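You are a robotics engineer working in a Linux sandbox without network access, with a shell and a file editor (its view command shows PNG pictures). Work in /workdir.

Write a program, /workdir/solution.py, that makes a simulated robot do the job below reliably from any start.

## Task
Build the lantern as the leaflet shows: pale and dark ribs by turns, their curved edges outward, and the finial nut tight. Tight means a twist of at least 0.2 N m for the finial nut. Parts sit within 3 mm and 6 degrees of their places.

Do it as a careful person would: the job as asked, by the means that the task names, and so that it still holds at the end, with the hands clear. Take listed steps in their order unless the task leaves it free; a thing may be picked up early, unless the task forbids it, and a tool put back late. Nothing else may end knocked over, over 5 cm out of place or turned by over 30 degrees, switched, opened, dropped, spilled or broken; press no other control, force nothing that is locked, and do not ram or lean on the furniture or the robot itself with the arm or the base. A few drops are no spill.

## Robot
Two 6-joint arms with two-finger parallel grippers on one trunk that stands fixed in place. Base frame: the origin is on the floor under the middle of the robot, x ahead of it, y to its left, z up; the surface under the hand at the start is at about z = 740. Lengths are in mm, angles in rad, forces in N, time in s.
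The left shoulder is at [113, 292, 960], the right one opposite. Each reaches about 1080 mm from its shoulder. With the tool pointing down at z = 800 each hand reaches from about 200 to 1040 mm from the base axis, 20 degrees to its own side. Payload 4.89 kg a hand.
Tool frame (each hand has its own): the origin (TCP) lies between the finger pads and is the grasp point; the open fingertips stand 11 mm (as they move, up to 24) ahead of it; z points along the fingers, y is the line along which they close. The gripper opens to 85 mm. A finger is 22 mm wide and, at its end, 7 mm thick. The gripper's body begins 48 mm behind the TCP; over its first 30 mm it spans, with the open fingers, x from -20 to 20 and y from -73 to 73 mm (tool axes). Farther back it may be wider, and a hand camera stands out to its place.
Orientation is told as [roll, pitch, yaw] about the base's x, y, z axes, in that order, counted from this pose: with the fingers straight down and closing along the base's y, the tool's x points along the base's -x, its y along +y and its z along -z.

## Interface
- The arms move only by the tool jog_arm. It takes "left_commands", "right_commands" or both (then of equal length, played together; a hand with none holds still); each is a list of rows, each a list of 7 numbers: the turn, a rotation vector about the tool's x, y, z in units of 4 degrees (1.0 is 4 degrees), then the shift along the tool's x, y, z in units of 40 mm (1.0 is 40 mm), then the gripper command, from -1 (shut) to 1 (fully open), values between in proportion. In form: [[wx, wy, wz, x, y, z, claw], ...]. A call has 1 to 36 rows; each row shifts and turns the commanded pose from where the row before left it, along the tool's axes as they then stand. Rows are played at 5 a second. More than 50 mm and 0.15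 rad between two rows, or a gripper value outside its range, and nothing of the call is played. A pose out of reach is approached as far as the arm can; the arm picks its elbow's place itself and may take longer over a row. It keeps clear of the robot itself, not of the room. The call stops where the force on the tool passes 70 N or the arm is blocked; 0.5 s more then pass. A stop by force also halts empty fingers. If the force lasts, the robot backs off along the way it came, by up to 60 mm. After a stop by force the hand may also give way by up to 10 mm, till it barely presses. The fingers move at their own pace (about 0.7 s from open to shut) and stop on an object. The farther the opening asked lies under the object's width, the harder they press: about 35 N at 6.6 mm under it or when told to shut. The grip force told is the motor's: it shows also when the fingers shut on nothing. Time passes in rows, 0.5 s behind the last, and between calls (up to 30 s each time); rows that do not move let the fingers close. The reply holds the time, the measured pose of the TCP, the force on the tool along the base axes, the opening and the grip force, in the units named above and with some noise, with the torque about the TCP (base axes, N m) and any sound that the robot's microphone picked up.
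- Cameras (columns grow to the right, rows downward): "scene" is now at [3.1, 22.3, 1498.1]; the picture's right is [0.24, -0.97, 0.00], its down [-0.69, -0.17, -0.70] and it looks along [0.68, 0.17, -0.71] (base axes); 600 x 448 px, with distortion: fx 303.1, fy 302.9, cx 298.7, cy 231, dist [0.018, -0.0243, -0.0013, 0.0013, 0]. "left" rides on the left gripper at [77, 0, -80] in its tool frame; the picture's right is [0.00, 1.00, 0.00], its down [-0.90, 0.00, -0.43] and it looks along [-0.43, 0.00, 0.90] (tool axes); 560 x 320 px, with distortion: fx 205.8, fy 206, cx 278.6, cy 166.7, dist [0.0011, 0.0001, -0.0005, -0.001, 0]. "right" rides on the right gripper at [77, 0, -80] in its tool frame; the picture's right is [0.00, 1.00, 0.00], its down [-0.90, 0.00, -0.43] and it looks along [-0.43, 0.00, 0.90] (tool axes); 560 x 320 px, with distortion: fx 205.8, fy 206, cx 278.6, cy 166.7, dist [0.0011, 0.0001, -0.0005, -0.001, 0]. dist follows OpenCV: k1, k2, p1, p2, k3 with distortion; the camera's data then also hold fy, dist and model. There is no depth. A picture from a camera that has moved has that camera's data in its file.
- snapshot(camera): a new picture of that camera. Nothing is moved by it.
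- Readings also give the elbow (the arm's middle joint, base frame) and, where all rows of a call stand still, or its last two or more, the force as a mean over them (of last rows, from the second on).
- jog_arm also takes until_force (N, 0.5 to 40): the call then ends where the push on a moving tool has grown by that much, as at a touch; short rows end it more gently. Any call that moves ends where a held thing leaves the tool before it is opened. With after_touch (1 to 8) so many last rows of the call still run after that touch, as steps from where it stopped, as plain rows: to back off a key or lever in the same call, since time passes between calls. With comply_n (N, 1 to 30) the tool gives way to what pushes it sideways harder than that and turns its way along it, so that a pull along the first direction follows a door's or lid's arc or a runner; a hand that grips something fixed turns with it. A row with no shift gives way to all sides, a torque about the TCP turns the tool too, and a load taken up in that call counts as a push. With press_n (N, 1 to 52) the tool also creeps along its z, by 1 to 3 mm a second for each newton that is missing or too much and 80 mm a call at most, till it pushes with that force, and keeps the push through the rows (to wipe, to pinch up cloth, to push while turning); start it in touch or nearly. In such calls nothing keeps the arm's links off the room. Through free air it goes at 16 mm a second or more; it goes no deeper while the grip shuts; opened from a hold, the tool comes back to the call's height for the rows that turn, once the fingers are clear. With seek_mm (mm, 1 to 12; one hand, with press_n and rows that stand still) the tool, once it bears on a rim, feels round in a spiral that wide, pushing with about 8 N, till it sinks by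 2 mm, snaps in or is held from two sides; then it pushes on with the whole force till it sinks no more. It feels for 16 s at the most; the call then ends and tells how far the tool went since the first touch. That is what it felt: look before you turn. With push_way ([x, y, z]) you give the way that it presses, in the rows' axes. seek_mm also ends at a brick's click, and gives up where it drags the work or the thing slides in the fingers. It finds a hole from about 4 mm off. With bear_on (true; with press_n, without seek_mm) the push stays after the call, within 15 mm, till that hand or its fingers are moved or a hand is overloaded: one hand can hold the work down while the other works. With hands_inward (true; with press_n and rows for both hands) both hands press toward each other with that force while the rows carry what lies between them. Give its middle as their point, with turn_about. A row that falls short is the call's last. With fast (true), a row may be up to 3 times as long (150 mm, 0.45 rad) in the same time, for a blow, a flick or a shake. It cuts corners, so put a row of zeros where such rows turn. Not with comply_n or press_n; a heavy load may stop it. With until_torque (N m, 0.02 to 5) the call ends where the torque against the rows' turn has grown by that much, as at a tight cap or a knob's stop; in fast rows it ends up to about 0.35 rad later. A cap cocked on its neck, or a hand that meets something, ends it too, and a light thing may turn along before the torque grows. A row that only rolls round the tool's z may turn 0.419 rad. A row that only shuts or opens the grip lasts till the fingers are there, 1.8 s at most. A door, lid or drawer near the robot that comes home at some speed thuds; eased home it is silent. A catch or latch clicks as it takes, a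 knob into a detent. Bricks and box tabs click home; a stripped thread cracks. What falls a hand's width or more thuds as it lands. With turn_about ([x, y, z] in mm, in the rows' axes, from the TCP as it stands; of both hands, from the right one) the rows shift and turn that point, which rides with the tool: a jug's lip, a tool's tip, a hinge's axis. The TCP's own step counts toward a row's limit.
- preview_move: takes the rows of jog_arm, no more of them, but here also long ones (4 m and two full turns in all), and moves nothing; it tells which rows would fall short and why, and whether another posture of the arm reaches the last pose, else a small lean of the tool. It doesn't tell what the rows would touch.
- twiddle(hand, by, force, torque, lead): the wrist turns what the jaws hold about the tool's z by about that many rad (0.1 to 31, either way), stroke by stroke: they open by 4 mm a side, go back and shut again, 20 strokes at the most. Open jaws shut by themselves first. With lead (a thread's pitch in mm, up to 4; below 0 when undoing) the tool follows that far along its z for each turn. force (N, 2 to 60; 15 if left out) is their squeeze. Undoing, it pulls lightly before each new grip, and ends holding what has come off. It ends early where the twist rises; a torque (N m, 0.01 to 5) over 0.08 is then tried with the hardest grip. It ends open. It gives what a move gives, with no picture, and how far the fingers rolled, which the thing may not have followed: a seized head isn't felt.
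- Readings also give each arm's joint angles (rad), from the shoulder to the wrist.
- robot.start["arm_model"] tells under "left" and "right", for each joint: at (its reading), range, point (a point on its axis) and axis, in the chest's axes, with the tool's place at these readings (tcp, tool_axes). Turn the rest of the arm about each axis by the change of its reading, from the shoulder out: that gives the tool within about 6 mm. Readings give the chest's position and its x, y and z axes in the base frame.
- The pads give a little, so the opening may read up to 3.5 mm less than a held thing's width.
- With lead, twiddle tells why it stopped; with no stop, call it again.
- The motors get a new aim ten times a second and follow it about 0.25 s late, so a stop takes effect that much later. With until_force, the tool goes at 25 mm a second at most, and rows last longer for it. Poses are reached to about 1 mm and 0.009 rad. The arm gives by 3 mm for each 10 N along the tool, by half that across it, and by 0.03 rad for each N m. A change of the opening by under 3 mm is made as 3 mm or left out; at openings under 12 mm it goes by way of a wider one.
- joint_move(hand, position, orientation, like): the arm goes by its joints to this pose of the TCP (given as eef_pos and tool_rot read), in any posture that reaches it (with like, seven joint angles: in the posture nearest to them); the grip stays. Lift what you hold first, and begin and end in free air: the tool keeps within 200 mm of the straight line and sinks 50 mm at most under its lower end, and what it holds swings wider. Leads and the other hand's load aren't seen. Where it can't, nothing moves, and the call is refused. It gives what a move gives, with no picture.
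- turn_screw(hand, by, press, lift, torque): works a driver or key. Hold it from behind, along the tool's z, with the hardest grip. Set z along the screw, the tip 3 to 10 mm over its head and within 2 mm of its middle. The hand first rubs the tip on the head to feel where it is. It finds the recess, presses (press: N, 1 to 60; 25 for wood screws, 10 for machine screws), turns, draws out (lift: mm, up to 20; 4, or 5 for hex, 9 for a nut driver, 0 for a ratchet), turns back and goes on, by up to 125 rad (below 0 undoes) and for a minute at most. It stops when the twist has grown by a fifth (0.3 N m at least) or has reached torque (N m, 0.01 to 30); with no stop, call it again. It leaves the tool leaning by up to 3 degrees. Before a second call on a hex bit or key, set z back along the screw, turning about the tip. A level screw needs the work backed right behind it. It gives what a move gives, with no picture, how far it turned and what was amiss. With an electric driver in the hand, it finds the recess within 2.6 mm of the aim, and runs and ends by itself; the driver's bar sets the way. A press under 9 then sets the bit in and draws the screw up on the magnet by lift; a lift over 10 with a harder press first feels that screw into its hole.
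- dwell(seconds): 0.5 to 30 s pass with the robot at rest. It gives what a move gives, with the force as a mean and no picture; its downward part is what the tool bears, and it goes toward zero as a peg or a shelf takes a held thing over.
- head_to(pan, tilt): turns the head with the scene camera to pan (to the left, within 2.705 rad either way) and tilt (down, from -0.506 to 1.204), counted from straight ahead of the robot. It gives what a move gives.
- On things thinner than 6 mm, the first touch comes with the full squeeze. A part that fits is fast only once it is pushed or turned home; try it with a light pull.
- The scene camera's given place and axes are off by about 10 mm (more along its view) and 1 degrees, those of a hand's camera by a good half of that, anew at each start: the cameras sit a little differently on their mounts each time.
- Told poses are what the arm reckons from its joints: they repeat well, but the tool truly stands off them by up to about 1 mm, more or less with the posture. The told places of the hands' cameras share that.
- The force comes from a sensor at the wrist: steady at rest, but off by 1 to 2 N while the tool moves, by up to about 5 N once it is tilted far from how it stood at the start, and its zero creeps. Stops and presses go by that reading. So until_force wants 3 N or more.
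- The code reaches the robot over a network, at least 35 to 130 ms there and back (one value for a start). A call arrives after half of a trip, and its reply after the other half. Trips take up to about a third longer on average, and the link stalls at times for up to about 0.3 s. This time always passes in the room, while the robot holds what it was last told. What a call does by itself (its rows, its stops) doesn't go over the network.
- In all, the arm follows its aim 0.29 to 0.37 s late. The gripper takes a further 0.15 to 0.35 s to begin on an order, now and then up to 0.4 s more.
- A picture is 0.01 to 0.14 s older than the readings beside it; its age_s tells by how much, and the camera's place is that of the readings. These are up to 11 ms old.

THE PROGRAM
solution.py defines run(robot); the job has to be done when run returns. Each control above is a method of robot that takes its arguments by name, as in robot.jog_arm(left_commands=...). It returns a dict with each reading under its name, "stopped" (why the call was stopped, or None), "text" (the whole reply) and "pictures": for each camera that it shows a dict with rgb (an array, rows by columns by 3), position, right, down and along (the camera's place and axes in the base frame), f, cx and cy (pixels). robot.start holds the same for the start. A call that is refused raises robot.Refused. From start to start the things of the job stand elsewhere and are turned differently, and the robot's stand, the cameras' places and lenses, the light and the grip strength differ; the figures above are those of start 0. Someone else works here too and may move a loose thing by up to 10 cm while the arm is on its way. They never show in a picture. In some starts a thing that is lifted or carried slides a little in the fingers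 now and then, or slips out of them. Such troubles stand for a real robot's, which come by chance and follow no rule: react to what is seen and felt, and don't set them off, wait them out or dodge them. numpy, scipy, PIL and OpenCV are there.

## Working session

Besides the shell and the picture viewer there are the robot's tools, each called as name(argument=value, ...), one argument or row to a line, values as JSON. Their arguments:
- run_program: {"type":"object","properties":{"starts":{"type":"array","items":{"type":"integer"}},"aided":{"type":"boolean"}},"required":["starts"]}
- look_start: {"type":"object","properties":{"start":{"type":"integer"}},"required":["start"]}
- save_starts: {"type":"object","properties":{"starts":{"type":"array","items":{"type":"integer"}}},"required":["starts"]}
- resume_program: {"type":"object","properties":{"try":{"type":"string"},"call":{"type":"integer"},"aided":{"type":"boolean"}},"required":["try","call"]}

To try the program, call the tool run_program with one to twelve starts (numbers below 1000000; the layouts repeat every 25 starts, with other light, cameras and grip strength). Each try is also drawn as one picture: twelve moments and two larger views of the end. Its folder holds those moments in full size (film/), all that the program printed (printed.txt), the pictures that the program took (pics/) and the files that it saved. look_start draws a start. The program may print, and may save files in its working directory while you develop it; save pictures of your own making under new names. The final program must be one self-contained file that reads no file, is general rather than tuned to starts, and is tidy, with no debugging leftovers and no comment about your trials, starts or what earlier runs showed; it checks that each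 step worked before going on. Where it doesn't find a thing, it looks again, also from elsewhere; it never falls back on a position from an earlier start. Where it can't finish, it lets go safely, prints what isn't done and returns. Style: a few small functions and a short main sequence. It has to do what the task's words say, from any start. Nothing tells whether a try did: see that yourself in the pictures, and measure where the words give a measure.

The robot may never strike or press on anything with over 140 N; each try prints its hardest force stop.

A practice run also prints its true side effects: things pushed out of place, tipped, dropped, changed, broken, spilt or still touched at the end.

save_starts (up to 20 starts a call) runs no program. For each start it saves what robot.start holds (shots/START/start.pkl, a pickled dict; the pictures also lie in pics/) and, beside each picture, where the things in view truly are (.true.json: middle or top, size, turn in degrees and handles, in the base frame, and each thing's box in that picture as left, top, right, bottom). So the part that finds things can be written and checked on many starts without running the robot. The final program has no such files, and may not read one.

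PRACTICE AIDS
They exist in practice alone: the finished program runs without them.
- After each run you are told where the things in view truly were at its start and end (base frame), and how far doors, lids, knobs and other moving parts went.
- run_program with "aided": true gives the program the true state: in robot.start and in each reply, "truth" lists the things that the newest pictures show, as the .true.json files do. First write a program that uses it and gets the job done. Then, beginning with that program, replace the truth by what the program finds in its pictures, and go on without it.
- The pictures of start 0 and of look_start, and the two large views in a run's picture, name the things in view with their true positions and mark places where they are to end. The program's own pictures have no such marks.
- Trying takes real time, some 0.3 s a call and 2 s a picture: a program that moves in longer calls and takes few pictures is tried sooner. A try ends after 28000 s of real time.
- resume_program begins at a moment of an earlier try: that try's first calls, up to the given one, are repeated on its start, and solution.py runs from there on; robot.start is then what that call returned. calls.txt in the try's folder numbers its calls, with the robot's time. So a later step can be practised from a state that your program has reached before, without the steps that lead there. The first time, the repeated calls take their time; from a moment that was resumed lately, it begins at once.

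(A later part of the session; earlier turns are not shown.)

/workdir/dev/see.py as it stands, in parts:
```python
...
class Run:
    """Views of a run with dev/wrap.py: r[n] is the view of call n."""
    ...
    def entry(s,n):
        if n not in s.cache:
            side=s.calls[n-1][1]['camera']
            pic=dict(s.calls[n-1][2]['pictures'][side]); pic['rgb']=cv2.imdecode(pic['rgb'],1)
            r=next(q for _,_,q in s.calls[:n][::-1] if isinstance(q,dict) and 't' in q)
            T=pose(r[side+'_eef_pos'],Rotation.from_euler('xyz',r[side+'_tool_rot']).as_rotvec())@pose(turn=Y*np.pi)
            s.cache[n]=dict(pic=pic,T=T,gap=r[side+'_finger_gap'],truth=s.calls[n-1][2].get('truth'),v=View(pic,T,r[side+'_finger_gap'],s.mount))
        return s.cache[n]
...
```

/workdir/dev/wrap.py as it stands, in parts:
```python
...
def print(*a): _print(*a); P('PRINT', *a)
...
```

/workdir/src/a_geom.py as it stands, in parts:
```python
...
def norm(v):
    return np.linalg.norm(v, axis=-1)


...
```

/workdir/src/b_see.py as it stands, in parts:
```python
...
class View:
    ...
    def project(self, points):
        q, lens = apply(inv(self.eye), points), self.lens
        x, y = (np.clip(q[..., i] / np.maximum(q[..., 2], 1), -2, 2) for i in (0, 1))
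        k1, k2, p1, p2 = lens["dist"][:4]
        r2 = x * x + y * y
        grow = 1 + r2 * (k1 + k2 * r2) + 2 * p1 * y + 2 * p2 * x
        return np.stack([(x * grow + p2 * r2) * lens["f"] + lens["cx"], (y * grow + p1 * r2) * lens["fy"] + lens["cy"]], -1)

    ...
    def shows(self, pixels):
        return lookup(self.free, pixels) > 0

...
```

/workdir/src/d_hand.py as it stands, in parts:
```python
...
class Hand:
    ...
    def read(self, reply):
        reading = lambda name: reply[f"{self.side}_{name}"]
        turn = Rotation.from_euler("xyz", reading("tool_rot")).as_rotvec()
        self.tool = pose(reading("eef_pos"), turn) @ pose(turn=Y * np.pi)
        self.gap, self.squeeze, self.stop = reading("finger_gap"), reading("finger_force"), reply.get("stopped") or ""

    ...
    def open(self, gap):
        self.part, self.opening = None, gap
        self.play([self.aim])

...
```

```bash
cd /workdir; cat src/d_hand.py src/e_find.py
```

```text
# ---------------------------------------------------------------- the hands

class Hand:
    """One arm, with the part that it holds and its grip on it. The right arm mirrors the left."""

    def __init__(self, robot, side):
        self.robot, self.side = robot, side
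        self.mirror = np.diag([1.0, 1 if side == "left" else -1, 1, 1])
        self.mount = np.eye(4)
        self.part = self.grip = None
        self.read(robot.start)
        self.aim, self.opening = self.tool, WIDE_OPEN

    def read(self, reply):
        reading = lambda name: reply[f"{self.side}_{name}"]
        turn = Rotation.from_euler("xyz", reading("tool_rot")).as_rotvec()
        self.tool = pose(reading("eef_pos"), turn) @ pose(turn=Y * np.pi)
        self.gap, self.squeeze, self.stop = reading("finger_gap"), reading("finger_force"), reply.get("stopped") or ""

    def call(self, control, **arguments):
        try:
            reply = getattr(self.robot, control)(**arguments)
        except self.robot.Refused as refusal:
            self.aim = self.tool
            raise Trouble(f"{control} was refused: {refusal}")
        self.read(reply)
        if self.stop or control == "twiddle" or "out of reach" in reply["text"]:
            self.aim = self.tool
        if self.part:
            self.part.pose = self.tool @ inv(self.grip.pose)
            if "left the tool" in self.stop or self.gap < self.grip.width - 3.5:
                self.part = None
                raise Trouble("it slipped out of the fingers")

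    def mirrored(self, T):
        return self.mirror @ T @ self.mirror

    def play(self, poses, **options):
        """Runs through poses that lie close together. Tells whether nothing stopped it."""
        for first in range(0, len(poses), 36):
            rows = []
            for T in poses[first:first + 36]:
                step, self.aim = inv(self.aim) @ T, T
                rows.append(np.r_[turn_of(step) / (4 * DEG), step[:3, 3] / 40, 2 * self.opening / WIDE_OPEN - 1].tolist())
            self.call("jog_arm", **{f"{self.side}_commands": rows}, **options)
            if self.stop:
                return False
        return True

    def line(self, A, B, step):
        return [self.mirrored(T) for T in between(self.mirrored(A), self.mirrored(B), step)]

    def go(self, *path, step=40):
        """Moves through free air, resting a moment at each corner."""
        goal = path[-1]
        miss = lambda: max(norm((self.tool - goal)[:3, 3]), 100 * norm(turn_of(inv(goal) @ self.tool)))
        free = self.play([T for A, B in zip((self.aim,) + path, path) for T in self.line(A, B, step) + [B]])
        if free and miss() > 2.3:
            free = self.play(self.line(self.aim, goal, step) + [goal] * 2)
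        if free and 2.3 < miss() < 20:
            self.aim = self.tool
            free = self.feel(goal, 15)
        if not free or miss() > 5:
            self.aim = self.tool
            raise Trouble(f"the {self.side} hand was held up")

    def feel(self, T, force, step=4):
        """Moves slowly toward T until it touches something. Tells whether it got there freely."""
        return self.play(self.line(self.aim, T, step), until_force=force)

    def settle(self, T, point):
        """Corrects the aim until this point of the tool's frame is, seen from above, where T puts it."""
        for _ in range(4):
            error = (apply(T, point) - apply(self.tool, point)) * [1, 1, 0]
            if not 0.6 < norm(error) < 3:
                break
            self.play([pose(0.8 * error) @ self.aim])

    def seek(self):
        """Feels round for a hole under the held part and pushes it in."""
        self.play([self.aim] * 3, press_n=8, seek_mm=4, push_way=(-self.tool[2, :3]).tolist())
        self.aim = self.tool

    def open(self, gap):
        self.part, self.opening = None, gap
        self.play([self.aim])

    def shut_on(self, part, grip):
        """Grips the part. The pads centre it between them; the rest of the hand's error stays in the grip."""
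        error = inv(part.pose @ grip.pose) @ self.tool
        self.grip, self.opening, part.sure = grip, 0, False
        self.play([self.aim])
        for _ in range(3):
            if self.squeeze < 10:
                self.play([self.aim] * 2)
        if abs(self.gap - grip.width) > 3.5:
            raise Trouble("the fingers didn't shut on it")
        self.part = part
        self.grip = Grip(grip.pose @ pose(error[:3, 3] * [1, 0, 1], turn_of(error) * Y), self.gap, 0)

    def let_go(self):
        """Opens the fingers and draws the hand back along them."""
        self.open(self.opening or min(self.gap + RELEASE, WIDE_OPEN))
        self.feel(back(self.aim, APPROACH), 15, 15)

    def look(self):
        return View(self.robot.snapshot(camera=self.side)["pictures"][self.side], self.tool, self.gap, self.mount)


def travel(hand, bench, T):
    """Takes the left hand to T, clear of everything even if its load slides down or its fingers shut."""
    load = [finger_balls(gap) for gap in (0, 30, 55) if gap < hand.gap]
    if hand.part:
        balls = moved(inv(hand.grip.pose), part_balls(hand.part.kind))
        load = [balls, moved(pose(-SLIDE * T[2, :3]), balls)]
    hand.go(*clear_path(bench, hand.aim, T, hand.gap, hand.part, load))


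# ---------------------------------------------------------------- finding the kit and its parts

TABLE_HEIGHT = 740
LOOKOUTS = ((600, 280), (700, 480), (720, 60), (450, 280))
SURVEY = ((-150, -30, 180), (-200, 40, 90), (0, 130, 90), (200, 40, 90), (150, -30, 0))  # Board x, y and way of looking.
ALL_TIPS = (0, 30, 60, 90, 120, 150, 180)
LIKELY, PLAIN = 0.35, 0.65


def find_foot(hand):
    """Finds the lantern's foot and calibrates the hand's camera on it."""
    spots = block(np.arange(350, 1101, 20), np.arange(-300, 801, 20), [TABLE_HEIGHT + 16])[:, :3]
    for x, y in LOOKOUTS:
        hand.mount[:] = np.eye(4)
        hand.go(hand_pose([x, y, TABLE_HEIGHT + 360], 0))
        views = [hand.look()]
        poses, scores = search("foot", views, spots, [0], 600)
        if scores[0] < LIKELY:
            continue
        for yaw, slant in ((-135, 15), (-45, 40), (-45, 15), (45, 15), (135, 15)):
            T = viewpoint(poses[0][:3, 3], yaw * DEG, slant * DEG, 310)
            if reachable(T):
                hand.go(T)
                views.append(hand.look())
        poses, _ = search("foot", views, spots[norm(spots - poses[0][:3, 3]) < 50], [0], 50)
        foot = calibrate(views, levelled("foot", poses[0]))
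        if likeness("foot", views, foot)[0] > PLAIN:
            return foot, views
    raise Trouble("the lantern's foot is not to be seen")


def find_kit(hand):
    """Finds the foot, the board by the ribs in its racks, and the loose parts."""
    foot, views = find_foot(hand)
    boards = [foot @ pose(-Z * FOOT_HEIGHT, Z * k * np.pi / 4) for k in range(8)]
    bench = Bench(max((board for board in boards if board[:2, 1] @ foot[:2, 3] > 0),
                      key=lambda board: likeness("dark rib", views, rack_places(board), 2).sum()))
    views += survey_views(hand, bench, 1)
    bench.parts = [Part("dark rib", T, sure=True) for T in rack_places(bench.board)]
    for part in sorted(bench.parts, key=lambda part: darkness(bench, part, views))[:4]:
        part.kind = "pale rib"
    bench.parts += [Part(kind, up(foot, -500)) for kind in ("crown", "puck", "roof", "ring", "nut", "shade")]
    take_stock(bench, views[1:], 1)
    bench.carve(views)
    return bench


def darkness(bench, rib, views):
    bench.hide_others(rib, views)
    points = apply(rib.pose, inner_points(rib.kind))
    return tinted("dark rib", views, points) - tinted("pale rib", views, points)


def survey_views(hand, bench, spread):
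    views = []
    for u, n, way in SURVEY:
        target, yaw = apply(bench.board, [u * spread, n * spread, 0]), turn_of(bench.board)[2] + way * DEG
        options = (viewpoint(target, yaw, slant * DEG, 400) for slant in range(15, 50, 5))
        T = next(filter(reachable, options), None)
        if T is not None:
            with suppress(Trouble):
                travel(hand, bench, T)
                views.append(hand.look())
    return views


def take_stock(bench, views, spread):
    """Checks that the views show each loose part where it should be, and searches them for the others."""
    for part in bench.parts:
        if not part.mounted and (shift_of(bench, part, views) > 4 or likeness(part.kind, views, part.pose)[0] < LIKELY):
            seek_out(bench, part, views, bench.spots(spread))


def shift_of(bench, part, views):
    """How far sideways the views show the part from its known pose; endless if they don't show it there."""
    bench.hide_others(part, views)
    T = fit(part.kind, views, part.pose, (2, 1, 1), (1, 1, 0.1, 1e-4, 1e-4, 1e-4), axes=part.pose[:3, :3].T)
    return norm((T[0] - part.pose)[:2, 3]) if edge_share(MODELS[part.kind], views, T)[0] > 0.9 * LIKELY else np.inf


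def recognise(bench, part, views):
    """Fits the part near its known pose or a place there, whichever way round it is. Gives its likeness."""
    bench.hide_others(part, views)
    places = bench.open_slots(part) if "rib" in part.kind else bench.seats(part)
    starts = [part.pose] + [T for T in places if norm((T - part.pose)[:2, 3]) < 15][:1]
    upright = 0.07 if part.kind in ("puck", "ring", "nut") else 0.03
    best = lambda starts: max((refine(part.kind, views, T) for T in starts), key=lambda fit: fit[1] + upright * fit[0][2, 2])
    T, score = best(doubles(part.kind, best(starts)[0]))
    if LIKELY < score < PLAIN and "rib" not in part.kind:
        ground = np.r_[apply(T, middle_of(part.kind))[:2], apply(T, MODELS[part.kind][:, :3])[:, 2].min()]
        T, score = best([T, *search(part.kind, views, np.vstack([ground, ground + 12 * around(6)]), ALL_TIPS, 150)[0][:3]])
    if score > LIKELY:
        part.pose = T
    return score


def seek_out(bench, part, views, spots):
    """Searches the views for the part, first as it mostly rests, then lying any way. Gives its likeness."""
    others, found = bench.screens(part)[1:], [(0, part.pose)]
    for view in views:
        view.ignore(others + bench.surfaces()[2:] * (part.kind == "crown"))
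    usual, tries, hints = (0, 90) if part.kind == "shade" else (0,), 400, [part.pose]
    if "rib" in part.kind:
        usual, tries = (0, 90), 1000
        hints += bench.open_slots(part) + [T for view in views for T in flat_ribs(view, spots)]
    for tips, tries in ((usual, tries), (ALL_TIPS, 2000)):
        found += [(score, T) for T, score in zip(*search(part.kind, views, spots, tips, tries, hints))
                  if -10 < bench.support(part, T) < 6]
        score, T = max(found, key=lambda entry: entry[0])
        if score > (LIKELY + 0.1 if "rib" in part.kind else PLAIN):
            break
    part.pose, part.sure = T, False
    return score


def close_views(hand, bench, part, taken):
    """Two views of the part from different sides, or fewer if the hand can't get to see it."""
    views, eyes = [], [view.eye[:3, 3] for view in taken]
    for _ in range(4):
        T = close_viewpoint(bench, part, hand.aim, eyes) if len(views) < 2 else None
        if T is None:
            break
        eyes.append(apply(T, CAMERA))
        with suppress(Trouble):
            travel(hand, bench, T)
            views.append(hand.look())
    return views


def find(hand, bench, part):
    """Looks at the part from close by. If it has gone, looks round there, and then all over the table."""
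    seen, lost_at = [], part.pose
    for attempt in range(8):
        views = close_views(hand, bench, part, seen[-2:])
        follow_foot(bench, views)
        seen, last = seen + views, part.middle
        if views and recognise(bench, part, views) > LIKELY:
            if norm(part.middle - last) < 40:
                part.sure = True
                return
        elif attempt % 2 or not views:
            take_stock(bench, seen[-4:] + survey_views(hand, bench, 0.9 + attempt / 10), 1.5)
        else:
            if attempt:
                part.pose = lost_at
                seen += close_views(hand, bench, part, seen[:2] + seen[-6:])
            spots = bench.spots(1.5)
            seek_out(bench, part, seen[:2] + seen[2:][-4:], spots[norm((spots - lost_at[:3, 3])[:, :2]) < 200])
    part.pose = lost_at
    raise Trouble("it is not to be seen")


def follow_foot(bench, views):
    """Corrects the foot's pose from close views. It has play in its clips, and may have been shoved or tilted."""
    views = [view for view in views if norm((view.eye - bench.foot)[:3, 3]) < 380]
    if not views:
        return
    for view in views:
        view.ignore(bench.things()[1:])
    level = frame(np.r_[bench.foot[:2, 3], bench.board[2, 3] + FOOT_HEIGHT], Z, bench.foot[:3, 0])
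    starts = [pose(shift) @ level for shift in np.vstack([5 * around(3), 15 * around(8), 32 * around(14)])]
    shoved = fit("foot", views, starts, (3, 2, 2, 1, 1), (30, 30, 1e-3, 1e-5, 1e-5, 0.05))
    shoved = shoved[np.argmax(likeness("foot", views, shoved))]
    near, tilted = fit("foot", views, bench.foot, (2, 1, 1), (0.1, 0.1, 1e-3, 1e-5, 1e-5, 0.01))[0], fit("foot", views, shoved)[0]
    scores = likeness("foot", views, [near, shoved, tilted])
    best = 2 if len(views) > 1 and scores[2] > scores[:2].max() + 0.11 else int(scores[1] > scores[0] + 0.15)
    if scores[best] > 0.55:
        bench.move_foot([near, shoved, tilted][best])


def look_in_hand(hand):
    """Corrects the grip from a picture: the part can shift and turn only along the pads."""
    part = hand.part
    views, starts = [hand.look()], [up(part.pose, -slide) for slide in (0, 5, 10, 15)]
    slack = (5, 1e-3, 5, 1e-5, 1e-5 if part.kind == "nut" else 0.01, 0.05 if part.kind == "crown" else 1e-5)
    poses = fit(part.kind, views, starts, (3, 2, 2, 1, 1), slack, axes=hand.grip.pose[:3, :3])
    scores = likeness(part.kind, views, poses)
    if scores.max() > LIKELY:
        part.pose = poses[np.argmax(scores)]
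        hand.grip = hand.grip._replace(pose=inv(part.pose) @ hand.tool)
```

```bash
cd /workdir; cat src/f_job.py; cat dev/build.sh dev/wrap.py dev/drop.py
```

```text
# ---------------------------------------------------------------- handling the parts

PARKED = hand_pose([400, 400, TABLE_HEIGHT + 360], 0)
NEARLY_DOWN = {"puck": 7, "ring": 7, "shade": 9, "crown": 4, "roof": 6, "nut": 3}  # From here on nothing holds it up.


def take(left, right, bench, part, grip, opening):
    """Makes sure that the part is still where it was seen, grips it and lifts it clear."""
    left.opening = min(left.opening, opening)
    travel(left, bench, back(part.pose @ grip.pose, APPROACH))
    left.open(opening)
    if shift_of(bench, part, [left.look()]) > 4:
        raise Trouble("it isn't where it was seen")
    rise, on_rod = rise_for(bench, part.kind, part.pose), bench.depth(part.kind, part.pose) > 0
    T = up(part.pose @ grip.pose, -1.5 if part.tried else 0)
    part.tried.append(pads_at(T, grip.width))
    if not left.feel(T, 8, 8) and norm((left.tool - T)[:3, 3]) > 2.5:
        raise Trouble("the fingers met something on their way to it")
    if grip.squared:
        left.open(0)
        left.feel(up(left.aim, LIFT), 20, 8)
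        grip, part.pose = grip.squared, left.tool @ inv(grip.squared.pose)
    left.shut_on(part, grip)
    if right.part:
        park(right, bench)
    if part.kind == "nut" and on_rod:
        unscrew(left)
    if not left.feel(up(left.aim, rise), 20, 15):
        left.let_go()
        raise Trouble("it is caught")
    part.tried.clear()


def lower(hand, bench, target):
    """Lowers the held part to the target, feeling round and turning it a little where it catches."""
    part = hand.part
    depth, height = bench.depth(part.kind, target), lambda: part.middle[2] - apply(target, middle_of(part.kind))[2]
    down = NEARLY_DOWN.get(part.kind, 2)
    for turn in (0, 1.5, -1.5, 3, -3):
        T = pose(target[:3, 3] + Z * (min(height(), depth) + 3), Z * turn * DEG) @ pose(-target[:3, 3]) @ target @ hand.grip.pose
        if hand.feel(T, 6):
            hand.settle(T, inv(hand.grip.pose)[:3, 3])
        for _ in range(3):
            hand.feel(up(hand.aim, -height() - 4), 6)
            if height() > down and "rib" not in part.kind:
                look_in_hand(hand)
            if height() < down or not depth:
                return
            before = height()
            hand.seek()
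            if height() < down or "rib" in part.kind and min(before, height() + 5) < RIB_TAB - 4:
                return
            if height() > before - 2:
                break
        if "rib" in part.kind:
            return
    raise Trouble("it doesn't go down to its place")


def put(hand, bench, target):
    part = hand.part
    depth = bench.depth(part.kind, target)
    travel(hand, bench, up(target, depth + HOVER) @ hand.grip.pose)
    if "rib" not in part.kind:
        look_in_hand(hand)
    if part.kind == "nut" and depth:
        lower(hand, bench, up(target, THREAD_DEPTH))
        tighten(hand, target)
    else:
        lower(hand, bench, target)
    hand.let_go()


def tighten(hand, seat):
    nut, hand.part, hand.opening = hand.part, None, release_gap(hand.grip)
    for _ in range(5):
        hand.call("twiddle", hand=hand.side, by=31, force=15, torque=NUT_TWIST, lead=THREAD_PITCH)
        if "rose to the torque" in hand.stop:
            nut.pose, nut.tight = seat, True
            return
    raise Trouble("it doesn't draw tight")


def unscrew(hand):
    nut, hand.part, nut.tight = hand.part, None, False
    for _ in range(4):
        hand.call("twiddle", hand=hand.side, by=-31, force=30, lead=-THREAD_PITCH)
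        if hand.stop:
            break
    nut.pose = hand.tool @ inv(hand.grip.pose)
    hand.shut_on(nut, hand.grip)


def hand_over(left, right, bench, hold, R):
    """Passes the part to the right hand, which rolls it upright."""
    part, right.opening = left.part, release_gap(hold)
    bench.right_hand = hand_solids(back(R, 2 * APPROACH), right.opening)
    right.go(back(R, 2 * APPROACH))
    travel(left, bench, R @ inv(hold.pose) @ left.grip.pose)
    R = part.pose @ hold.pose
    right.go(back(R, APPROACH))
    if not right.feel(R, 8, 8):
        raise Trouble("the right hand met something on its way to it")
    right.shut_on(part, hold)
    left.let_go()
    left.go(lifted(left.aim, R[2, 3] + 150))
    right.go(max(vise_poses(bench), key=lambda V: (V @ inv(hold.pose))[2, 2]))
    bench.right_hand = hand_solids(right.tool, right.gap)


def park(right, bench):
    right.let_go()
    right.go(back(right.aim, APPROACH), right.mirrored(PARKED))
    bench.right_hand = []


def set_down(hand, bench):
    """Lays what the hand holds on a free spot of the board."""
    shoulder = apply(hand.mirror, SHOULDER)
    spot = min(bench.free_spots(hand.part)[:10], key=lambda spot: norm(spot - shoulder))
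    hand.feel(up(hand.aim, max(0, spot[2] + 280 - hand.aim[2, 3])), 20, 15)
    hand.go(hand.mirrored(lifted(hand_pose(apply(hand.mirror, spot), 0), spot[2] + 280)))
    hand.feel(up(hand.aim, -280), 5)
    hand.let_go()


def push(hand, bench, part, start, end):
    """Shoves the part along with the tips of the shut fingers."""
    hand.open(0)
    travel(hand, bench, back(start, APPROACH))
    part.sure = False
    part.tried.append(pads_at(start, 0))
    if hand.feel(start, 6, 8):
        hand.feel(end, 8, 8)
        part.pose = pose((hand.tool - start)[:3, 3] / 2) @ part.pose
    hand.feel(up(hand.aim, LIFT), 15, 15)


def advance(left, right, bench, part):
    """Takes the part to its seat, or else a step nearer to a grip that suits its seat. Failed grips come last."""
    if right.part and norm(part.middle - right.tool[:3, 3]) > RIB_HEIGHT:
        park(right, bench)
    grips = [grip._replace(cost=grip.cost + 20 * repeats(part.pose @ grip.pose, grip.width, part.tried))
             for grip in grips_of(part.kind)]
    if plan := plan_seating(bench, part, part.pose, grips) or plan_regrip(bench, part, grips):
        take(left, right, bench, part, *plan[:2])
        put(left, bench, plan[2])
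    elif right.part:
        set_down(right, bench)
        park(right, bench)
    elif plan := plan_handover(bench, part, grips):
        take(left, right, bench, part, *plan[:2])
        hand_over(left, right, bench, *plan[2:])
    elif plan := plan_push(bench, part):
        push(left, bench, part, *plan)
    else:
        raise Trouble("there is no way to grip it")


def recover(left, right, bench, part):
    """After a mishap, leaves the left hand empty and clear, and the right one parked unless it holds the part."""
    part.sure = False
    if bench.right_hand and not right.part:
        park(right, bench)
    if left.part and not right.part:
        set_down(left, bench)
    else:
        left.let_go()
    while bench.support(part, part.pose) > 3:
        part.pose = up(part.pose, -3)


def mount(left, right, bench, part):
    """Works on the part until pictures show it in its seat."""
    mishap = None
    for _ in range(16):
        try:
            if mishap:
                mishap = recover(left, right, bench, part)
            if not part.sure:
                find(left, bench, part)
            if bench.seated(part):
                part.mounted = True
                return
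            advance(left, right, bench, part)
        except Trouble as trouble:
            mishap = trouble
            print(f"The {part.kind}: {trouble}.")
    raise Trouble(f"the {part.kind} doesn't get to its place")


def run(robot):
    left, right = Hand(robot, "left"), Hand(robot, "right")
    to_do, bench = list(STEPS), None
    try:
        right.go(right.mirrored(PARKED))
        bench = find_kit(left)
        for kind in STEPS:
            loose = [part for part in bench.parts if part.kind == kind and not part.mounted]
            part = max(loose, key=lambda part: norm(part.middle - SHOULDER))
            mount(left, right, bench, part)
            to_do.pop(0)
        print("The lantern is built and its nut is tight.")
    except (Trouble, ValueError) as trouble:
        print(f"Stopped: {trouble}. Not mounted: {', '.join(to_do)}.")
    try:
        for hand in (left, right):
            if hand.part:
                set_down(hand, bench)
        left.go(lifted(left.aim, TABLE_HEIGHT + 360))
    except Trouble as trouble:
        print(f"While clearing the hands: {trouble}.")
#!/bin/sh
# dev/build.sh [extra dev files...]  -> solution.py ; no arguments = clean final build
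cd /workdir; cat src/[a-z]_*.py "$@" > solution.py; python3 -c "import ast;ast.parse(open('solution.py').read())" && wc -l solution.py


# ================================================================ dev only
import pickle, time, traceback
np.set_printoptions(suppress=True, precision=1, linewidth=200)
CALLS, OUT = [], []
def P(*a): OUT.append(' '.join(map(str, a)))
class Proxy:
    def __init__(s, robot):
        s.robot, s.start, s.Refused = robot, robot.start, robot.Refused
        s.last = robot.start; s.truth = {}
    def __getattr__(s, name):
        def call(**k):
            k = s.meddle(name, k) if hasattr(type(s), 'meddle') else k
            try: r = getattr(s.robot, name)(**k)
            except s.Refused as e:
                CALLS.append((name, k, str(e))); P('  REFUSED', name, e); raise
            if hasattr(type(s), 'after'): s.after(r)
            q = dict(r)
            q['pictures'] = {c: {**p, 'rgb': cv2.imencode('.png', p['rgb'])[1]} for c, p in (r.get('pictures') or {}).items()}
            CALLS.append((name, k, q))
            if 't' not in r: P('    #%d snap' % len(CALLS)); return r
            s.last = r
            if r['t'] > 2300: raise RuntimeError('dev time cap')
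            side = 'right' if 'right_commands' in k else 'left'
            notes = [l for l in r['text'].split('\n') if not l.startswith(('t:', 'left_', 'right_', 'chest', 'head', 'left joints allow', 'right joints allow', 'taken'))]
            P('    #%d t=%.0f %s %s' % (len(CALLS), r['t'], name[:4], side[0]), len(k.get(side + '_commands', [])), {a: b for a, b in k.items() if a in ('until_force', 'press_n', 'by')} or '',
              np.array(r[side + '_eef_pos']), 'F', np.array(r[side + '_contact_force']), 'gap', r[side + '_finger_gap'], '|'.join(n[:95] for n in notes))
            return r
        return call
def describe(T): return '%s tilt %.1f x %.0f' % (T[:3, 3], tilt_of(T[:3, 2]) / DEG, np.arctan2(T[1, 0], T[0, 0]) / DEG)
def versus(part):
    truth = next((q.get('truth') for n, k, q in CALLS[::-1] if n == 'snapshot'), None)
    c = apply(part.pose, middle_of(part.kind) + X * 3.5 * ('rib' in part.kind))
    near = [t for t in truth or [] if part.kind in t['name']]
    if not near: return ''
    t = min(near, key=lambda t: norm(c - t['centre']))
    return 'ERR %s true tilt %s yaw %s' % (c - t['centre'], t['tilt'], t['yaw'])
def traced(name, show):
    f = globals()[name]
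    def g(*a, **k):
        t0 = time.process_time()
        if show is None: P(name, *[x.kind for x in a if isinstance(x, Part)]); return f(*a, **k)
        r = f(*a, **k); P('  %s (%.1fs)' % (name, time.process_time() - t0), show(r, *a)); return r
    globals()[name] = g
for n in ('mount', 'find', 'take', 'put', 'lower', 'hand_over', 'park', 'recover', 'set_down', 'tighten', 'unscrew', 'push'): traced(n, None)
for n in ('recognise', 'seek_out'): traced(n, lambda r, bench, part, *a: '%s %.2f %s %s' % (part.kind, r, describe(part.pose), versus(part)))
traced('shift_of', lambda r, bench, part, v: '%s %.1f edges %.2f %s' % (part.kind, r, edge_share(MODELS[part.kind], v, part.pose[None])[0], versus(part)))
traced('find_foot', lambda r, hand: '%s mount %s %s' % (describe(r[0]), hand.mount[:3, 3], turn_of(hand.mount) / DEG))
traced('follow_foot', lambda r, bench, v: '%s board %s' % (describe(bench.foot), bench.board[:2, 3]))
traced('look_in_hand', lambda r, hand: '%s %s' % (describe(hand.part.pose), versus(hand.part)))
for n in ('plan_seating', 'plan_regrip', 'plan_handover'):
    traced(n, lambda r, bench, part, *a: r and 'lean %.0f width %.0f open %.0f at %s' % (tilt_of(-r[0].pose[:3, 2]) / DEG, r[0].width, r[1], describe(part.pose @ r[0].pose)))
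traced('plan_push', lambda r, *a: r and '%s to %s' % (describe(r[0]), r[1][:3, 3]))
traced('clear_path', lambda r, *a: ' '.join(str(T[:3, 3].round()) for T in r))
EXTRA = {'state': {}}
_init, _look = Bench.__init__, Hand.look
def init(s, board): _init(s, board); EXTRA['bench'] = s
def look(s):
    v = _look(s); b = EXTRA.get('bench')
    if s.side == 'left': EXTRA['mount'] = s.mount
    if b: EXTRA['state'][len(CALLS)] = dict(board=b.board, foot=b.foot, parts=[dict(p.__dict__) for p in b.parts], right=b.right_hand, grip=s.part and tuple(s.grip))
    return v
Bench.__init__, Hand.look = init, look
_run, _print = run, print
def print(*a): _print(*a); P('PRINT', *a)
def run(robot):
    proxy = Proxy(robot)
    try: _run(proxy)
    except Exception: print(traceback.format_exc()[-700:])
    finally:
        if 'bench' in EXTRA: EXTRA['clutter'] = EXTRA.pop('bench').to_clutter.astype(np.float16)
        pickle.dump((robot.start, CALLS, EXTRA), open('log.pkl', 'wb')); open('out.txt', 'w').write('\n'.join(OUT))
        _print('t', proxy.last['t'], 'calls', len(CALLS))


# ---- fault injection: lets go of parts while they are carried
DROP = dict(armed=False, done=False, count=0, plan=None, rng=None)
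def choose(rng): return {11, 13}
def meddle(s, name, k):
    if DROP['rng'] is None:
        DROP['rng'] = np.random.default_rng(int(abs(sum(s.start['left_eef_pos'])) * 10)); DROP['plan'] = choose(DROP['rng'])
    if DROP['armed'] and name == 'jog_arm' and 'left_commands' in k:
        rows = [list(r) for r in k['left_commands']]; cut = DROP['rng'].integers(0, max(1, len(rows) - 1))
        wide = min(1, 2 * (s.last['left_finger_gap'] + 12) / 85 - 1)
        rows = rows[:cut] + [r[:6] + [wide] for r in rows[cut:cut + 3]] + [[0] * 6 + [wide]] * 2
        DROP.update(armed=False, done=True); P('  INJECT drop at row', cut, 'of', len(k['left_commands']))
        s.robot.jog_arm(left_commands=rows[:36]); return {'left_commands': [[0] * 6 + [-1]]}
    return k
def after(s, r):
    if DROP['done']: DROP['done'] = False; r['stopped'] = 'the held thing left the tool'
Proxy.meddle, Proxy.after = meddle, after
_put, _mount = put, mount
def mount(*a):
    DROP['now'] = DROP['count'] in DROP['plan']; DROP['count'] += 1
    return _mount(*a)
def put(hand, bench, target):
    DROP['armed'], DROP['now'] = DROP['now'], False
    return _put(hand, bench, target)
```

```bash
cd /workdir; cat dev/u1.py dev/show.sh dev/ed.py dev/v1.py; ls runs | tail -30
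```

```text
exec(open('/workdir/dev/see.py').read())
def bench_at(r,n):
    s=r.extra['state'][n]; b=Bench(s['board']); b.foot=s['foot']; b.right_hand=s['right']; b.to_clutter=r.extra['clutter'].astype(float)
    for p in s['parts']:
        q=Part(p['kind'],p['pose']); q.__dict__.update(p); b.parts.append(q)
    return b
def tool_at(r,n,side='left'):
    q=r.calls[n-1][2]; return pose(q[side+'_eef_pos'],Rotation.from_euler('xyz',q[side+'_tool_rot']).as_rotvec())@pose(turn=Y*np.pi)
def describe(T): return '%s tilt %.1f x %.0f' % (T[:3, 3], tilt_of(T[:3, 2]) / DEG, np.arctan2(T[1, 0], T[0, 0]) / DEG)
show () {
  awk -v a="#$2 " -v b="#$3 " 'index($0,a){f=1} f{print} index($0,b){exit}' /workdir/runs/$1/out.txt | grep -v -e snap -e clear_path -e follow_foot | sed -e 's/jog_ //; s/stopped in row/STOP/; s/(left hand): the force.*//; s/until_force/uf/; s/  */ /g' | cut -c1-${4:-140}
}
f () { grep -v -e snap -e follow_foot | sed -e 's/jog_ //; s/stopped in row/STOP/; s/(left hand): the force.*//; s/until_force/uf/; s/  */ /g' | cut -c1-${1:-170}; }
def sub(p,a,b):
    p='/workdir/'+p; s=open(p).read(); assert s.count(a)==1,(p,a,s.count(a)); open(p,'w').write(s.replace(a,b))
def func(p,name,new):
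    """replaces a top-level function or a method"""
    import re
    p='/workdir/'+p; s=open(p).read(); m=re.search(r'^( *)def %s\(.*\n(?:(?:\1 +.*)?\n)*'%name,s,re.M); assert m,name
    old=m.group(0).rstrip('\n'); new=new.strip('\n')
    open(p,'w').write(s[:m.start()]+(new+s[m.start()+len(old):] if new else s[m.end():]))
exec(open('/workdir/dev/u1.py').read())
r=Run('021_start353'); b=bench_at(r,199); part=min(b.parts,key=lambda p:norm(p.middle-[763,255,823]))
views=[r[197],r[199]]; print(describe(part.pose)); b.hide_others(part,views)
seat=min(b.seats(part),key=lambda T:norm((T-part.pose)[:3,3])); print(describe(seat))
for T in (part.pose,seat,refine(part.kind,views,part.pose)[0],refine(part.kind,views,seat)[0],*[refine(part.kind,views,D)[0] for D in doubles(part.kind,seat)]):
    print(describe(T),likeness(part.kind,views,T),[edge_share(p,views,T[None]) for p in features(part.kind)])
P0=part.pose; print(recognise(b,part,views),describe(part.pose))
mont([draw(r.entry(n),[(part.kind,T)],4,220,True) for T in (seat,part.pose) for n in (197,199)],['seat','','found',''],2)
018_start331
018_start332
018_start334
018_start335
018_start336
019_start330
019_start331
019_start332
019_start336
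019_start337
019_start338
019_start339
020_start340
020_start341
020_start342
020_start343
020_start345
020_start346
020_start347
020_start348
021_start342
021_start343
021_start345
021_start349
021_start350
021_start351
021_start352
021_start353
021_start354
021_start355
```

```bash
cd /workdir; cat dev/see.py; cat dev/u4.py dev/u5.py dev/u3.py; cd dev; python3 v1.py
```

```text
import pickle,sys,glob,time
sys.path.insert(0,'/workdir/dev')
import os
for f in sorted(glob.glob('/workdir/src/[a-z]_*.py')): exec(compile(open(f).read(),f,'exec'))
from logv import mont
np.set_printoptions(suppress=True,precision=2,linewidth=170)
SETS=sorted(glob.glob('/workdir/runs/01[12]_start*'),key=lambda s:s[-3:])
def load(d):
    L=pickle.load(open(d+'/log.pkl','rb')); mount=np.eye(4)
    for e in L: e['v']=View(e['pic'],e['T'],e['gap'],mount)
    return L
def true(L,name,last=False):
    for e in (L[::-1] if last else L):
        for t in e['truth'] or []:
            if name in t['name']: return t
def draw(e,items,s=4,half=None,mask=False):
    v=e['v']; im=cv2.resize(e['pic']['rgb'],None,fx=s,fy=s,interpolation=cv2.INTER_CUBIC); c=None
    if mask: im[cv2.resize(v.free,None,fx=s,fy=s,interpolation=0)==0,0]=120
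    for kind,P in items:
        k,p,n,off,w,sh,due=match(v,MODELS[kind],P[None],1,2)
        uv=(v.project(apply(P,p))+.5)*s-.5
        for q,a,d in zip(uv,sh,due): cv2.circle(im,tuple(np.rint(q*8).astype(int)),8 if s>2 else 4,(0,255,0) if a>.5 else (255,0,0) if d>.4 else (0,0,255),-1,cv2.LINE_AA,3)
        if c is None: c=(v.project(apply(P,middle_of(kind)))*s).astype(int)
    if half:
        im=cv2.getRectSubPix(im,(2*half,2*half),tuple(map(float,c)))
    return im
def calibrated(d):
    L=load(d); t=true(L,'foot'); F=pose([*t['centre'][:2],776],Z*t['yaw']*DEG)
    F=calibrate([e['v'] for e in L if e['tag']=='calib'],F)
    for e in L: e['v'].ignore()
    return L,F

def from_truth(kind,t,views):
    c=np.array(t['centre']); starts=[pose(c,heading(a)*t['tilt']*DEG)@pose(-middle_of(kind),Z*(t['yaw']+y)*DEG) for a in np.arange(12)*np.pi/6 for y in ((0,15,30) if kind=='crown' else (0,))]
    P=fit(kind,views,starts); sc=likeness(kind,views,P); return P[np.argmax(sc)],sc.max()
def tilt(P): return np.arccos(np.clip(P[2,2],-1,1))/DEG

class Run:
    """Views of a run with dev/wrap.py: r[n] is the view of call n."""
    def __init__(s,name):
        d=glob.glob('/workdir/runs/*'+name)[-1] if not os.path.isdir(name) else name
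        L=pickle.load(open(d+'/log.pkl','rb')); s.start,s.calls=L[:2]; s.extra=L[2] if len(L)>2 else {}
        s.mount=s.extra.get('mount')
        if s.mount is None:
            import re
            m=re.search(r'mount \[(.*?)\] \[(.*?)\]',open(d+'/out.txt').read()); s.mount=pose(np.array(m[1].split(),float),np.array(m[2].split(),float)*DEG)
        s.snaps=[i+1 for i,c in enumerate(s.calls) if c[0]=='snapshot']; s.cache={}
    def entry(s,n):
        if n not in s.cache:
            side=s.calls[n-1][1]['camera']
            pic=dict(s.calls[n-1][2]['pictures'][side]); pic['rgb']=cv2.imdecode(pic['rgb'],1)
            r=next(q for _,_,q in s.calls[:n][::-1] if isinstance(q,dict) and 't' in q)
            T=pose(r[side+'_eef_pos'],Rotation.from_euler('xyz',r[side+'_tool_rot']).as_rotvec())@pose(turn=Y*np.pi)
            s.cache[n]=dict(pic=pic,T=T,gap=r[side+'_finger_gap'],truth=s.calls[n-1][2].get('truth'),v=View(pic,T,r[side+'_finger_gap'],s.mount))
        return s.cache[n]
    def __getitem__(s,n): return s.entry(n)['v']
def P6(p,tilt=0,x=0): return pose(p,Z*x*DEG)
exec(open('/workdir/dev/u1.py').read())
import re
out=[]
for d in sorted(glob.glob('/workdir/runs/01[6-9]_*')+glob.glob('/workdir/runs/02*_*')):
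    if not os.path.exists(d+'/log.pkl'): continue
    r=Run(d); snaps=[]
    if 'state' not in r.extra: continue
    for l in open(d+'/out.txt'):
        m=re.match(r' +#(\d+) snap',l)
        if m: snaps.append(int(m[1]))
        m=re.match(r' +recognise \S+ (puck|ring|roof|crown|nut) (\S+) \[(.*?)\] tilt (\S+) x (\S+) ERR \[(.*?)\] true tilt (\d+)',l)
        if m and float(m[2])>.35 and norm(np.array(m[6].split(),float))<20:
            out.append(dict(run=d[14:],kind=m[1],snaps=snaps[-2:],p=np.array(m[3].split(),float),tilt=float(m[4]),x=float(m[5]),true=int(m[7]),
              views=[(r.entry(n)['pic'],r.entry(n)['T'],r.entry(n)['gap']) for n in snaps[-2:]],mount=r.mount,state=r.extra['state'][snaps[-1]],truth=r.entry(snaps[-1])['truth'] or r.entry(snaps[-2])['truth']))
pickle.dump(out,open('/workdir/dev/recog.pkl','wb')); print(len(out))
exec(open('/workdir/dev/u1.py').read())
C=pickle.load(open('/workdir/dev/recog.pkl','rb'))
def setup(c):
    s=c['state']; b=Bench(s['board']); b.foot=s['foot']; b.right_hand=s['right']
    for p in s['parts']:
        q=Part(p['kind'],p['pose']); q.__dict__.update(p); b.parts.append(q)
    return b,next(p for p in b.parts if p.kind==c['kind']),[View(*v,c['mount']) for v in c['views']]
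if __name__=='__main__':
  for kind,(lo,hi,z) in dict(puck=(7,12,17),ring=(12,17,12)).items():
    M=MODELS[kind]; rr=norm(M[:,:2]); mark=M[(rr>lo)&(rr<hi)]
    rows=[];ims=[];tags=[]
    for c in C:
        if c['kind']!=kind: continue
        b,part,views=setup(c); recognise(b,part,views); T=part.pose
        if T[2,2]<0: T=flipped(kind,T)
        U,su=refine(kind,views,T); D,sd=refine(kind,views,flipped(kind,T))
        rows.append((c['true'],su,sd,edge_share(mark,views,U[None])[0],U[2,3]))
        if rows[-1][3]<.45 or c['true']>90:
            ims+= [cv2.getRectSubPix(cv2.resize(v.lens['rgb'],None,fx=3,fy=3,interpolation=cv2.INTER_CUBIC),(170,170),tuple(map(float,3*v.project(part.middle)))) for v in views]; tags+=['%s %d'%(c['run'][-3:],c['true']),'%.2f'%rows[-1][3]]
    rows=np.array(rows); print(kind,len(rows)); u=rows[rows[:,0]<90]
    print(' upright: su-sd',np.percentile(u[:,1]-u[:,2],[0,5,25,50,100]),'mark',np.percentile(u[:,3],[0,5,25,50,100])); print(rows[rows[:,0]>90])
    if ims: mont(ims[:24],tags[:24],8); os.rename('/workdir/v/a.png','/workdir/v/%s.png'%kind)
import re,glob,sys
for f in sorted(glob.glob('/workdir/runs/%s/out.txt'%sys.argv[1])):
    last=None
    for l in open(f):
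        m=re.match(r' +#(\d+)',l)
        if m: last=m[1]
        m=re.match(r' +recognise \S+ (puck|ring|roof|crown|nut) (\S+) (\[.*?\]) tilt (\S+) x \S+ ERR (\[.*?\]) true tilt (\d+)',l)
        if m and float(m[2])>.35 and (abs(float(m[4])-int(m[6]))>8 or int(m[6])>60): print(f[14:26],last,*m.groups())
[763.29 254.77 761.24] tilt 0.1 x -45
[763.5  254.57 761.14] tilt 0.0 x -45
[763.29 254.77 761.24] tilt 0.1 x -45 [0.4] [array([0.36]), array([0.27]), array([0.4]), array([0.65])]
[763.5  254.57 761.14] tilt 0.0 x -45 [0.4] [array([0.37]), array([0.28]), array([0.38]), array([0.65])]
[764.85 256.87 768.08] tilt 0.0 x -48 [0.38] [array([0.29]), array([0.28]), array([0.42]), array([0.59])]
[764.79 256.82 767.97] tilt 0.0 x -48 [0.38] [array([0.29]), array([0.28]), array([0.42]), array([0.6])]
[764.79 256.82 767.97] tilt 0.0 x -48 [0.38] [array([0.29]), array([0.28]), array([0.42]), array([0.6])]
[763.37 255.32 892.97] tilt 180.0 x -47 [0.41] [array([0.34]), array([0.3]), array([0.43]), array([0.64])]
[765.13 257.57 893.  ] tilt 174.6 x 125 [0.32] [array([0.35]), array([0.23]), array([0.38]), array([0.34])]
[768.4  247.19 769.95] tilt 5.0 x 131 [0.28] [array([0.35]), array([0.17]), array([0.36]), array([0.3])]
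0.36894359959042156 [765.15 257.15 768.51] tilt 0.0 x -52
```

View /workdir/start0/pics/000_scene.png

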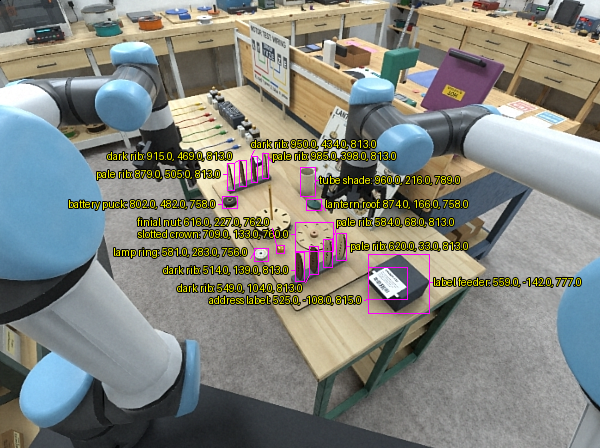

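View /workdir/v/a.png

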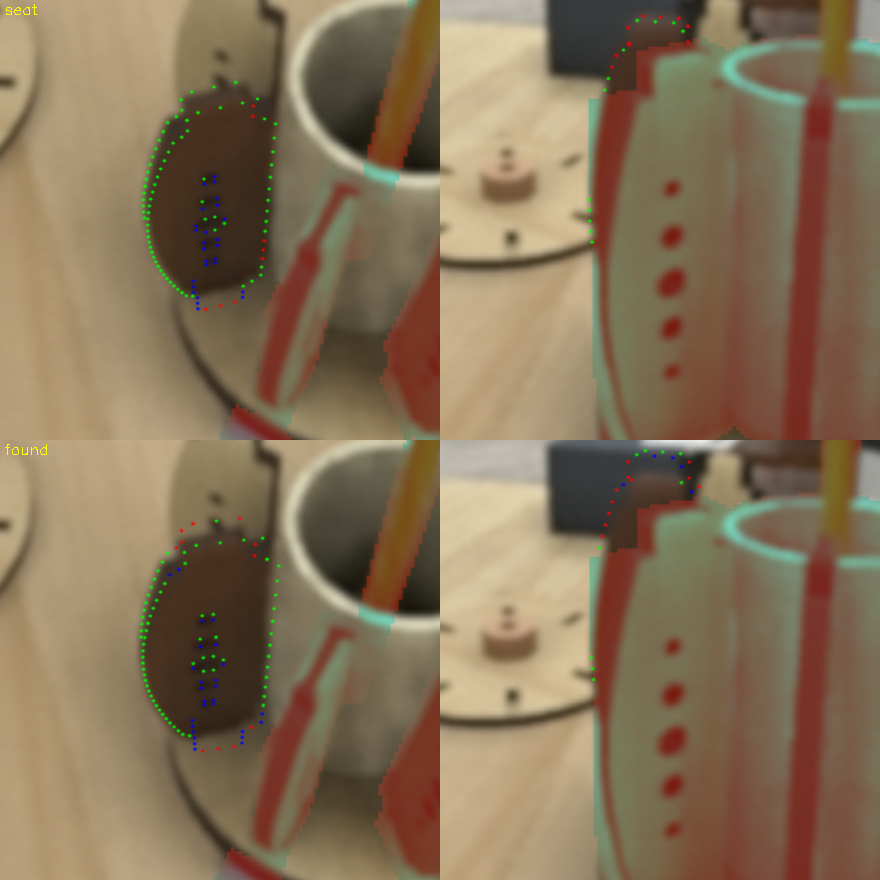

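```bash
cd /workdir/dev; cat > w1.py <<'EOF'
exec(open('/workdir/dev/u1.py').read())
import re
ims=[];tags=[];cases=[]
for d in sorted(glob.glob('/workdir/runs/01[3-9]_*')+glob.glob('/workdir/runs/02*_*')):
    if not os.path.exists(d+'/log.pkl') or not os.path.exists(d+'/out.txt'): continue
    try: r=Run(d)
    except Exception as e: continue
    if 'state' not in r.extra: continue
    for n in r.snaps:
        tr=r.calls[n-1][2].get('truth') or []
        t=next((t for t in tr if 'nut' in t['name']),None)
        if not t or n not in r.extra['state']: continue
        q=r.calls[n-1][2]['pictures'].get('left')
        dist=norm(np.array(t['centre'])-q['position'])
        if dist>345 or r.extra['state'][n]['grip']: continue
        e=r.entry(n); px=e['v'].project(np.array(t['centre'],float))
        if not e['v'].shows(px[None])[0] or abs(px[0]-280)>110: continue
        cases.append(dict(run=d[14:],n=n,t=t,dist=dist,view=(e['pic'],e['T'],e['gap']),mount=r.mount,state=r.extra['state'][n]))
pickle.dump(cases,open('nuts.pkl','wb'))
import collections
g=collections.defaultdict(list)
for c in cases: g[(c['run'],tuple(np.round(np.array(c['t']['centre'])/2)*2),c['t']['tilt'])].append(c['n'])
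for k,v in g.items():
    if k[2]>5: print(k[0],np.array(k[1]),k[2],v)
print(len(cases)); print(cases[0]['t'])
EOF
time python3 w1.py
```

```text
017_start326 [484. 212. 754.] 14 [50, 55]
017_start326 [482. 212. 754.] 14 [265, 284, 306, 358, 360, 364]
018_start336 [480. 280. 754.] 14 [51]
019_start336 [480. 280. 754.] 14 [51, 367, 389, 445, 447, 450]
021_start342 [612. 154. 764.] 48 [337, 339, 342]
021_start342 [596. 116. 762.] 180 [361, 363, 375, 377, 380]
021_start342 [552. 220. 762.] 180 [393, 395, 398, 444, 446, 449, 494, 496, 499, 542, 544, 547]
021_start342 [550. 220. 762.] 180 [589, 591, 594, 640, 642]
021_start342 [532. 266. 754.] 90 [649, 651, 654]
021_start342 [ 664.  184. 1012.] 90 [670, 675]
021_start342 [ 664.  184. 1010.] 90 [672]
021_start342 [550. 222. 764.] 90 [689, 691, 694]
021_start343 [588. 234. 764.] 48 [509, 521, 523, 526]
021_start343 [596. 216. 764.] 109 [538, 540, 543]
021_start343 [580. 156. 764.] 90 [581, 583, 586]
021_start343 [550. 220. 764.] 90 [630, 632, 635]
021_start343 [532. 180. 762.] 180 [659, 661, 663, 665, 668, 673, 675]
021_start343 [580. 188. 762.] 180 [682, 684]
021_start343 [568. 232. 762.] 180 [691, 693]
021_start343 [538. 274. 754.] 90 [700, 702]
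021_start343 [540. 272. 752.] 90 [709, 711, 718, 720]
021_start343 [540. 268. 752.] 90 [727, 729, 736, 738, 745, 747]
021_start350 [660. 224. 762.] 180 [349, 351, 353, 355]
021_start350 [616. 226. 762.] 180 [362, 364]
021_start350 [576. 242. 762.] 180 [371, 373]
021_start350 [536. 284. 756.] 48 [380, 382, 384, 386, 389]
021_start350 [908. 432. 764.] 90 [412, 414]
021_start350 [888. 444. 762.] 180 [421, 423, 426]
021_start350 [552. 220. 762.] 180 [438, 440, 443]
021_start350 [550. 220. 762.] 180 [486, 488, 491, 582, 584, 587, 684, 686, 689, 732, 734, 737]
021_start350 [552. 222. 762.] 180 [533, 535, 538]
021_start350 [548. 220. 762.] 180 [630, 632, 635]
021_start350 [550. 222. 762.] 180 [782, 784, 787]
021_start351 [484. 212. 754.] 14 [51, 191, 210, 311, 313, 316, 321, 323, 326, 331, 333, 336]
021_start354 [560. 236. 764.] 49 [327, 329, 332]
021_start354 [552. 148. 764.] 90 [352, 354, 366, 368, 371]
021_start354 [552. 220. 764.] 90 [395, 397]
681
{'name': 'finial nut', 'centre': [592.0, 288.0, 762.0], 'size': [27.0, 27.0, 24.0], 'yaw': 39.0, 'tilt': 0, 'foot_top_z': [750.0, 774.0]}
real	0m28.637s
user	0m25.185s
sys	0m3.040s
```

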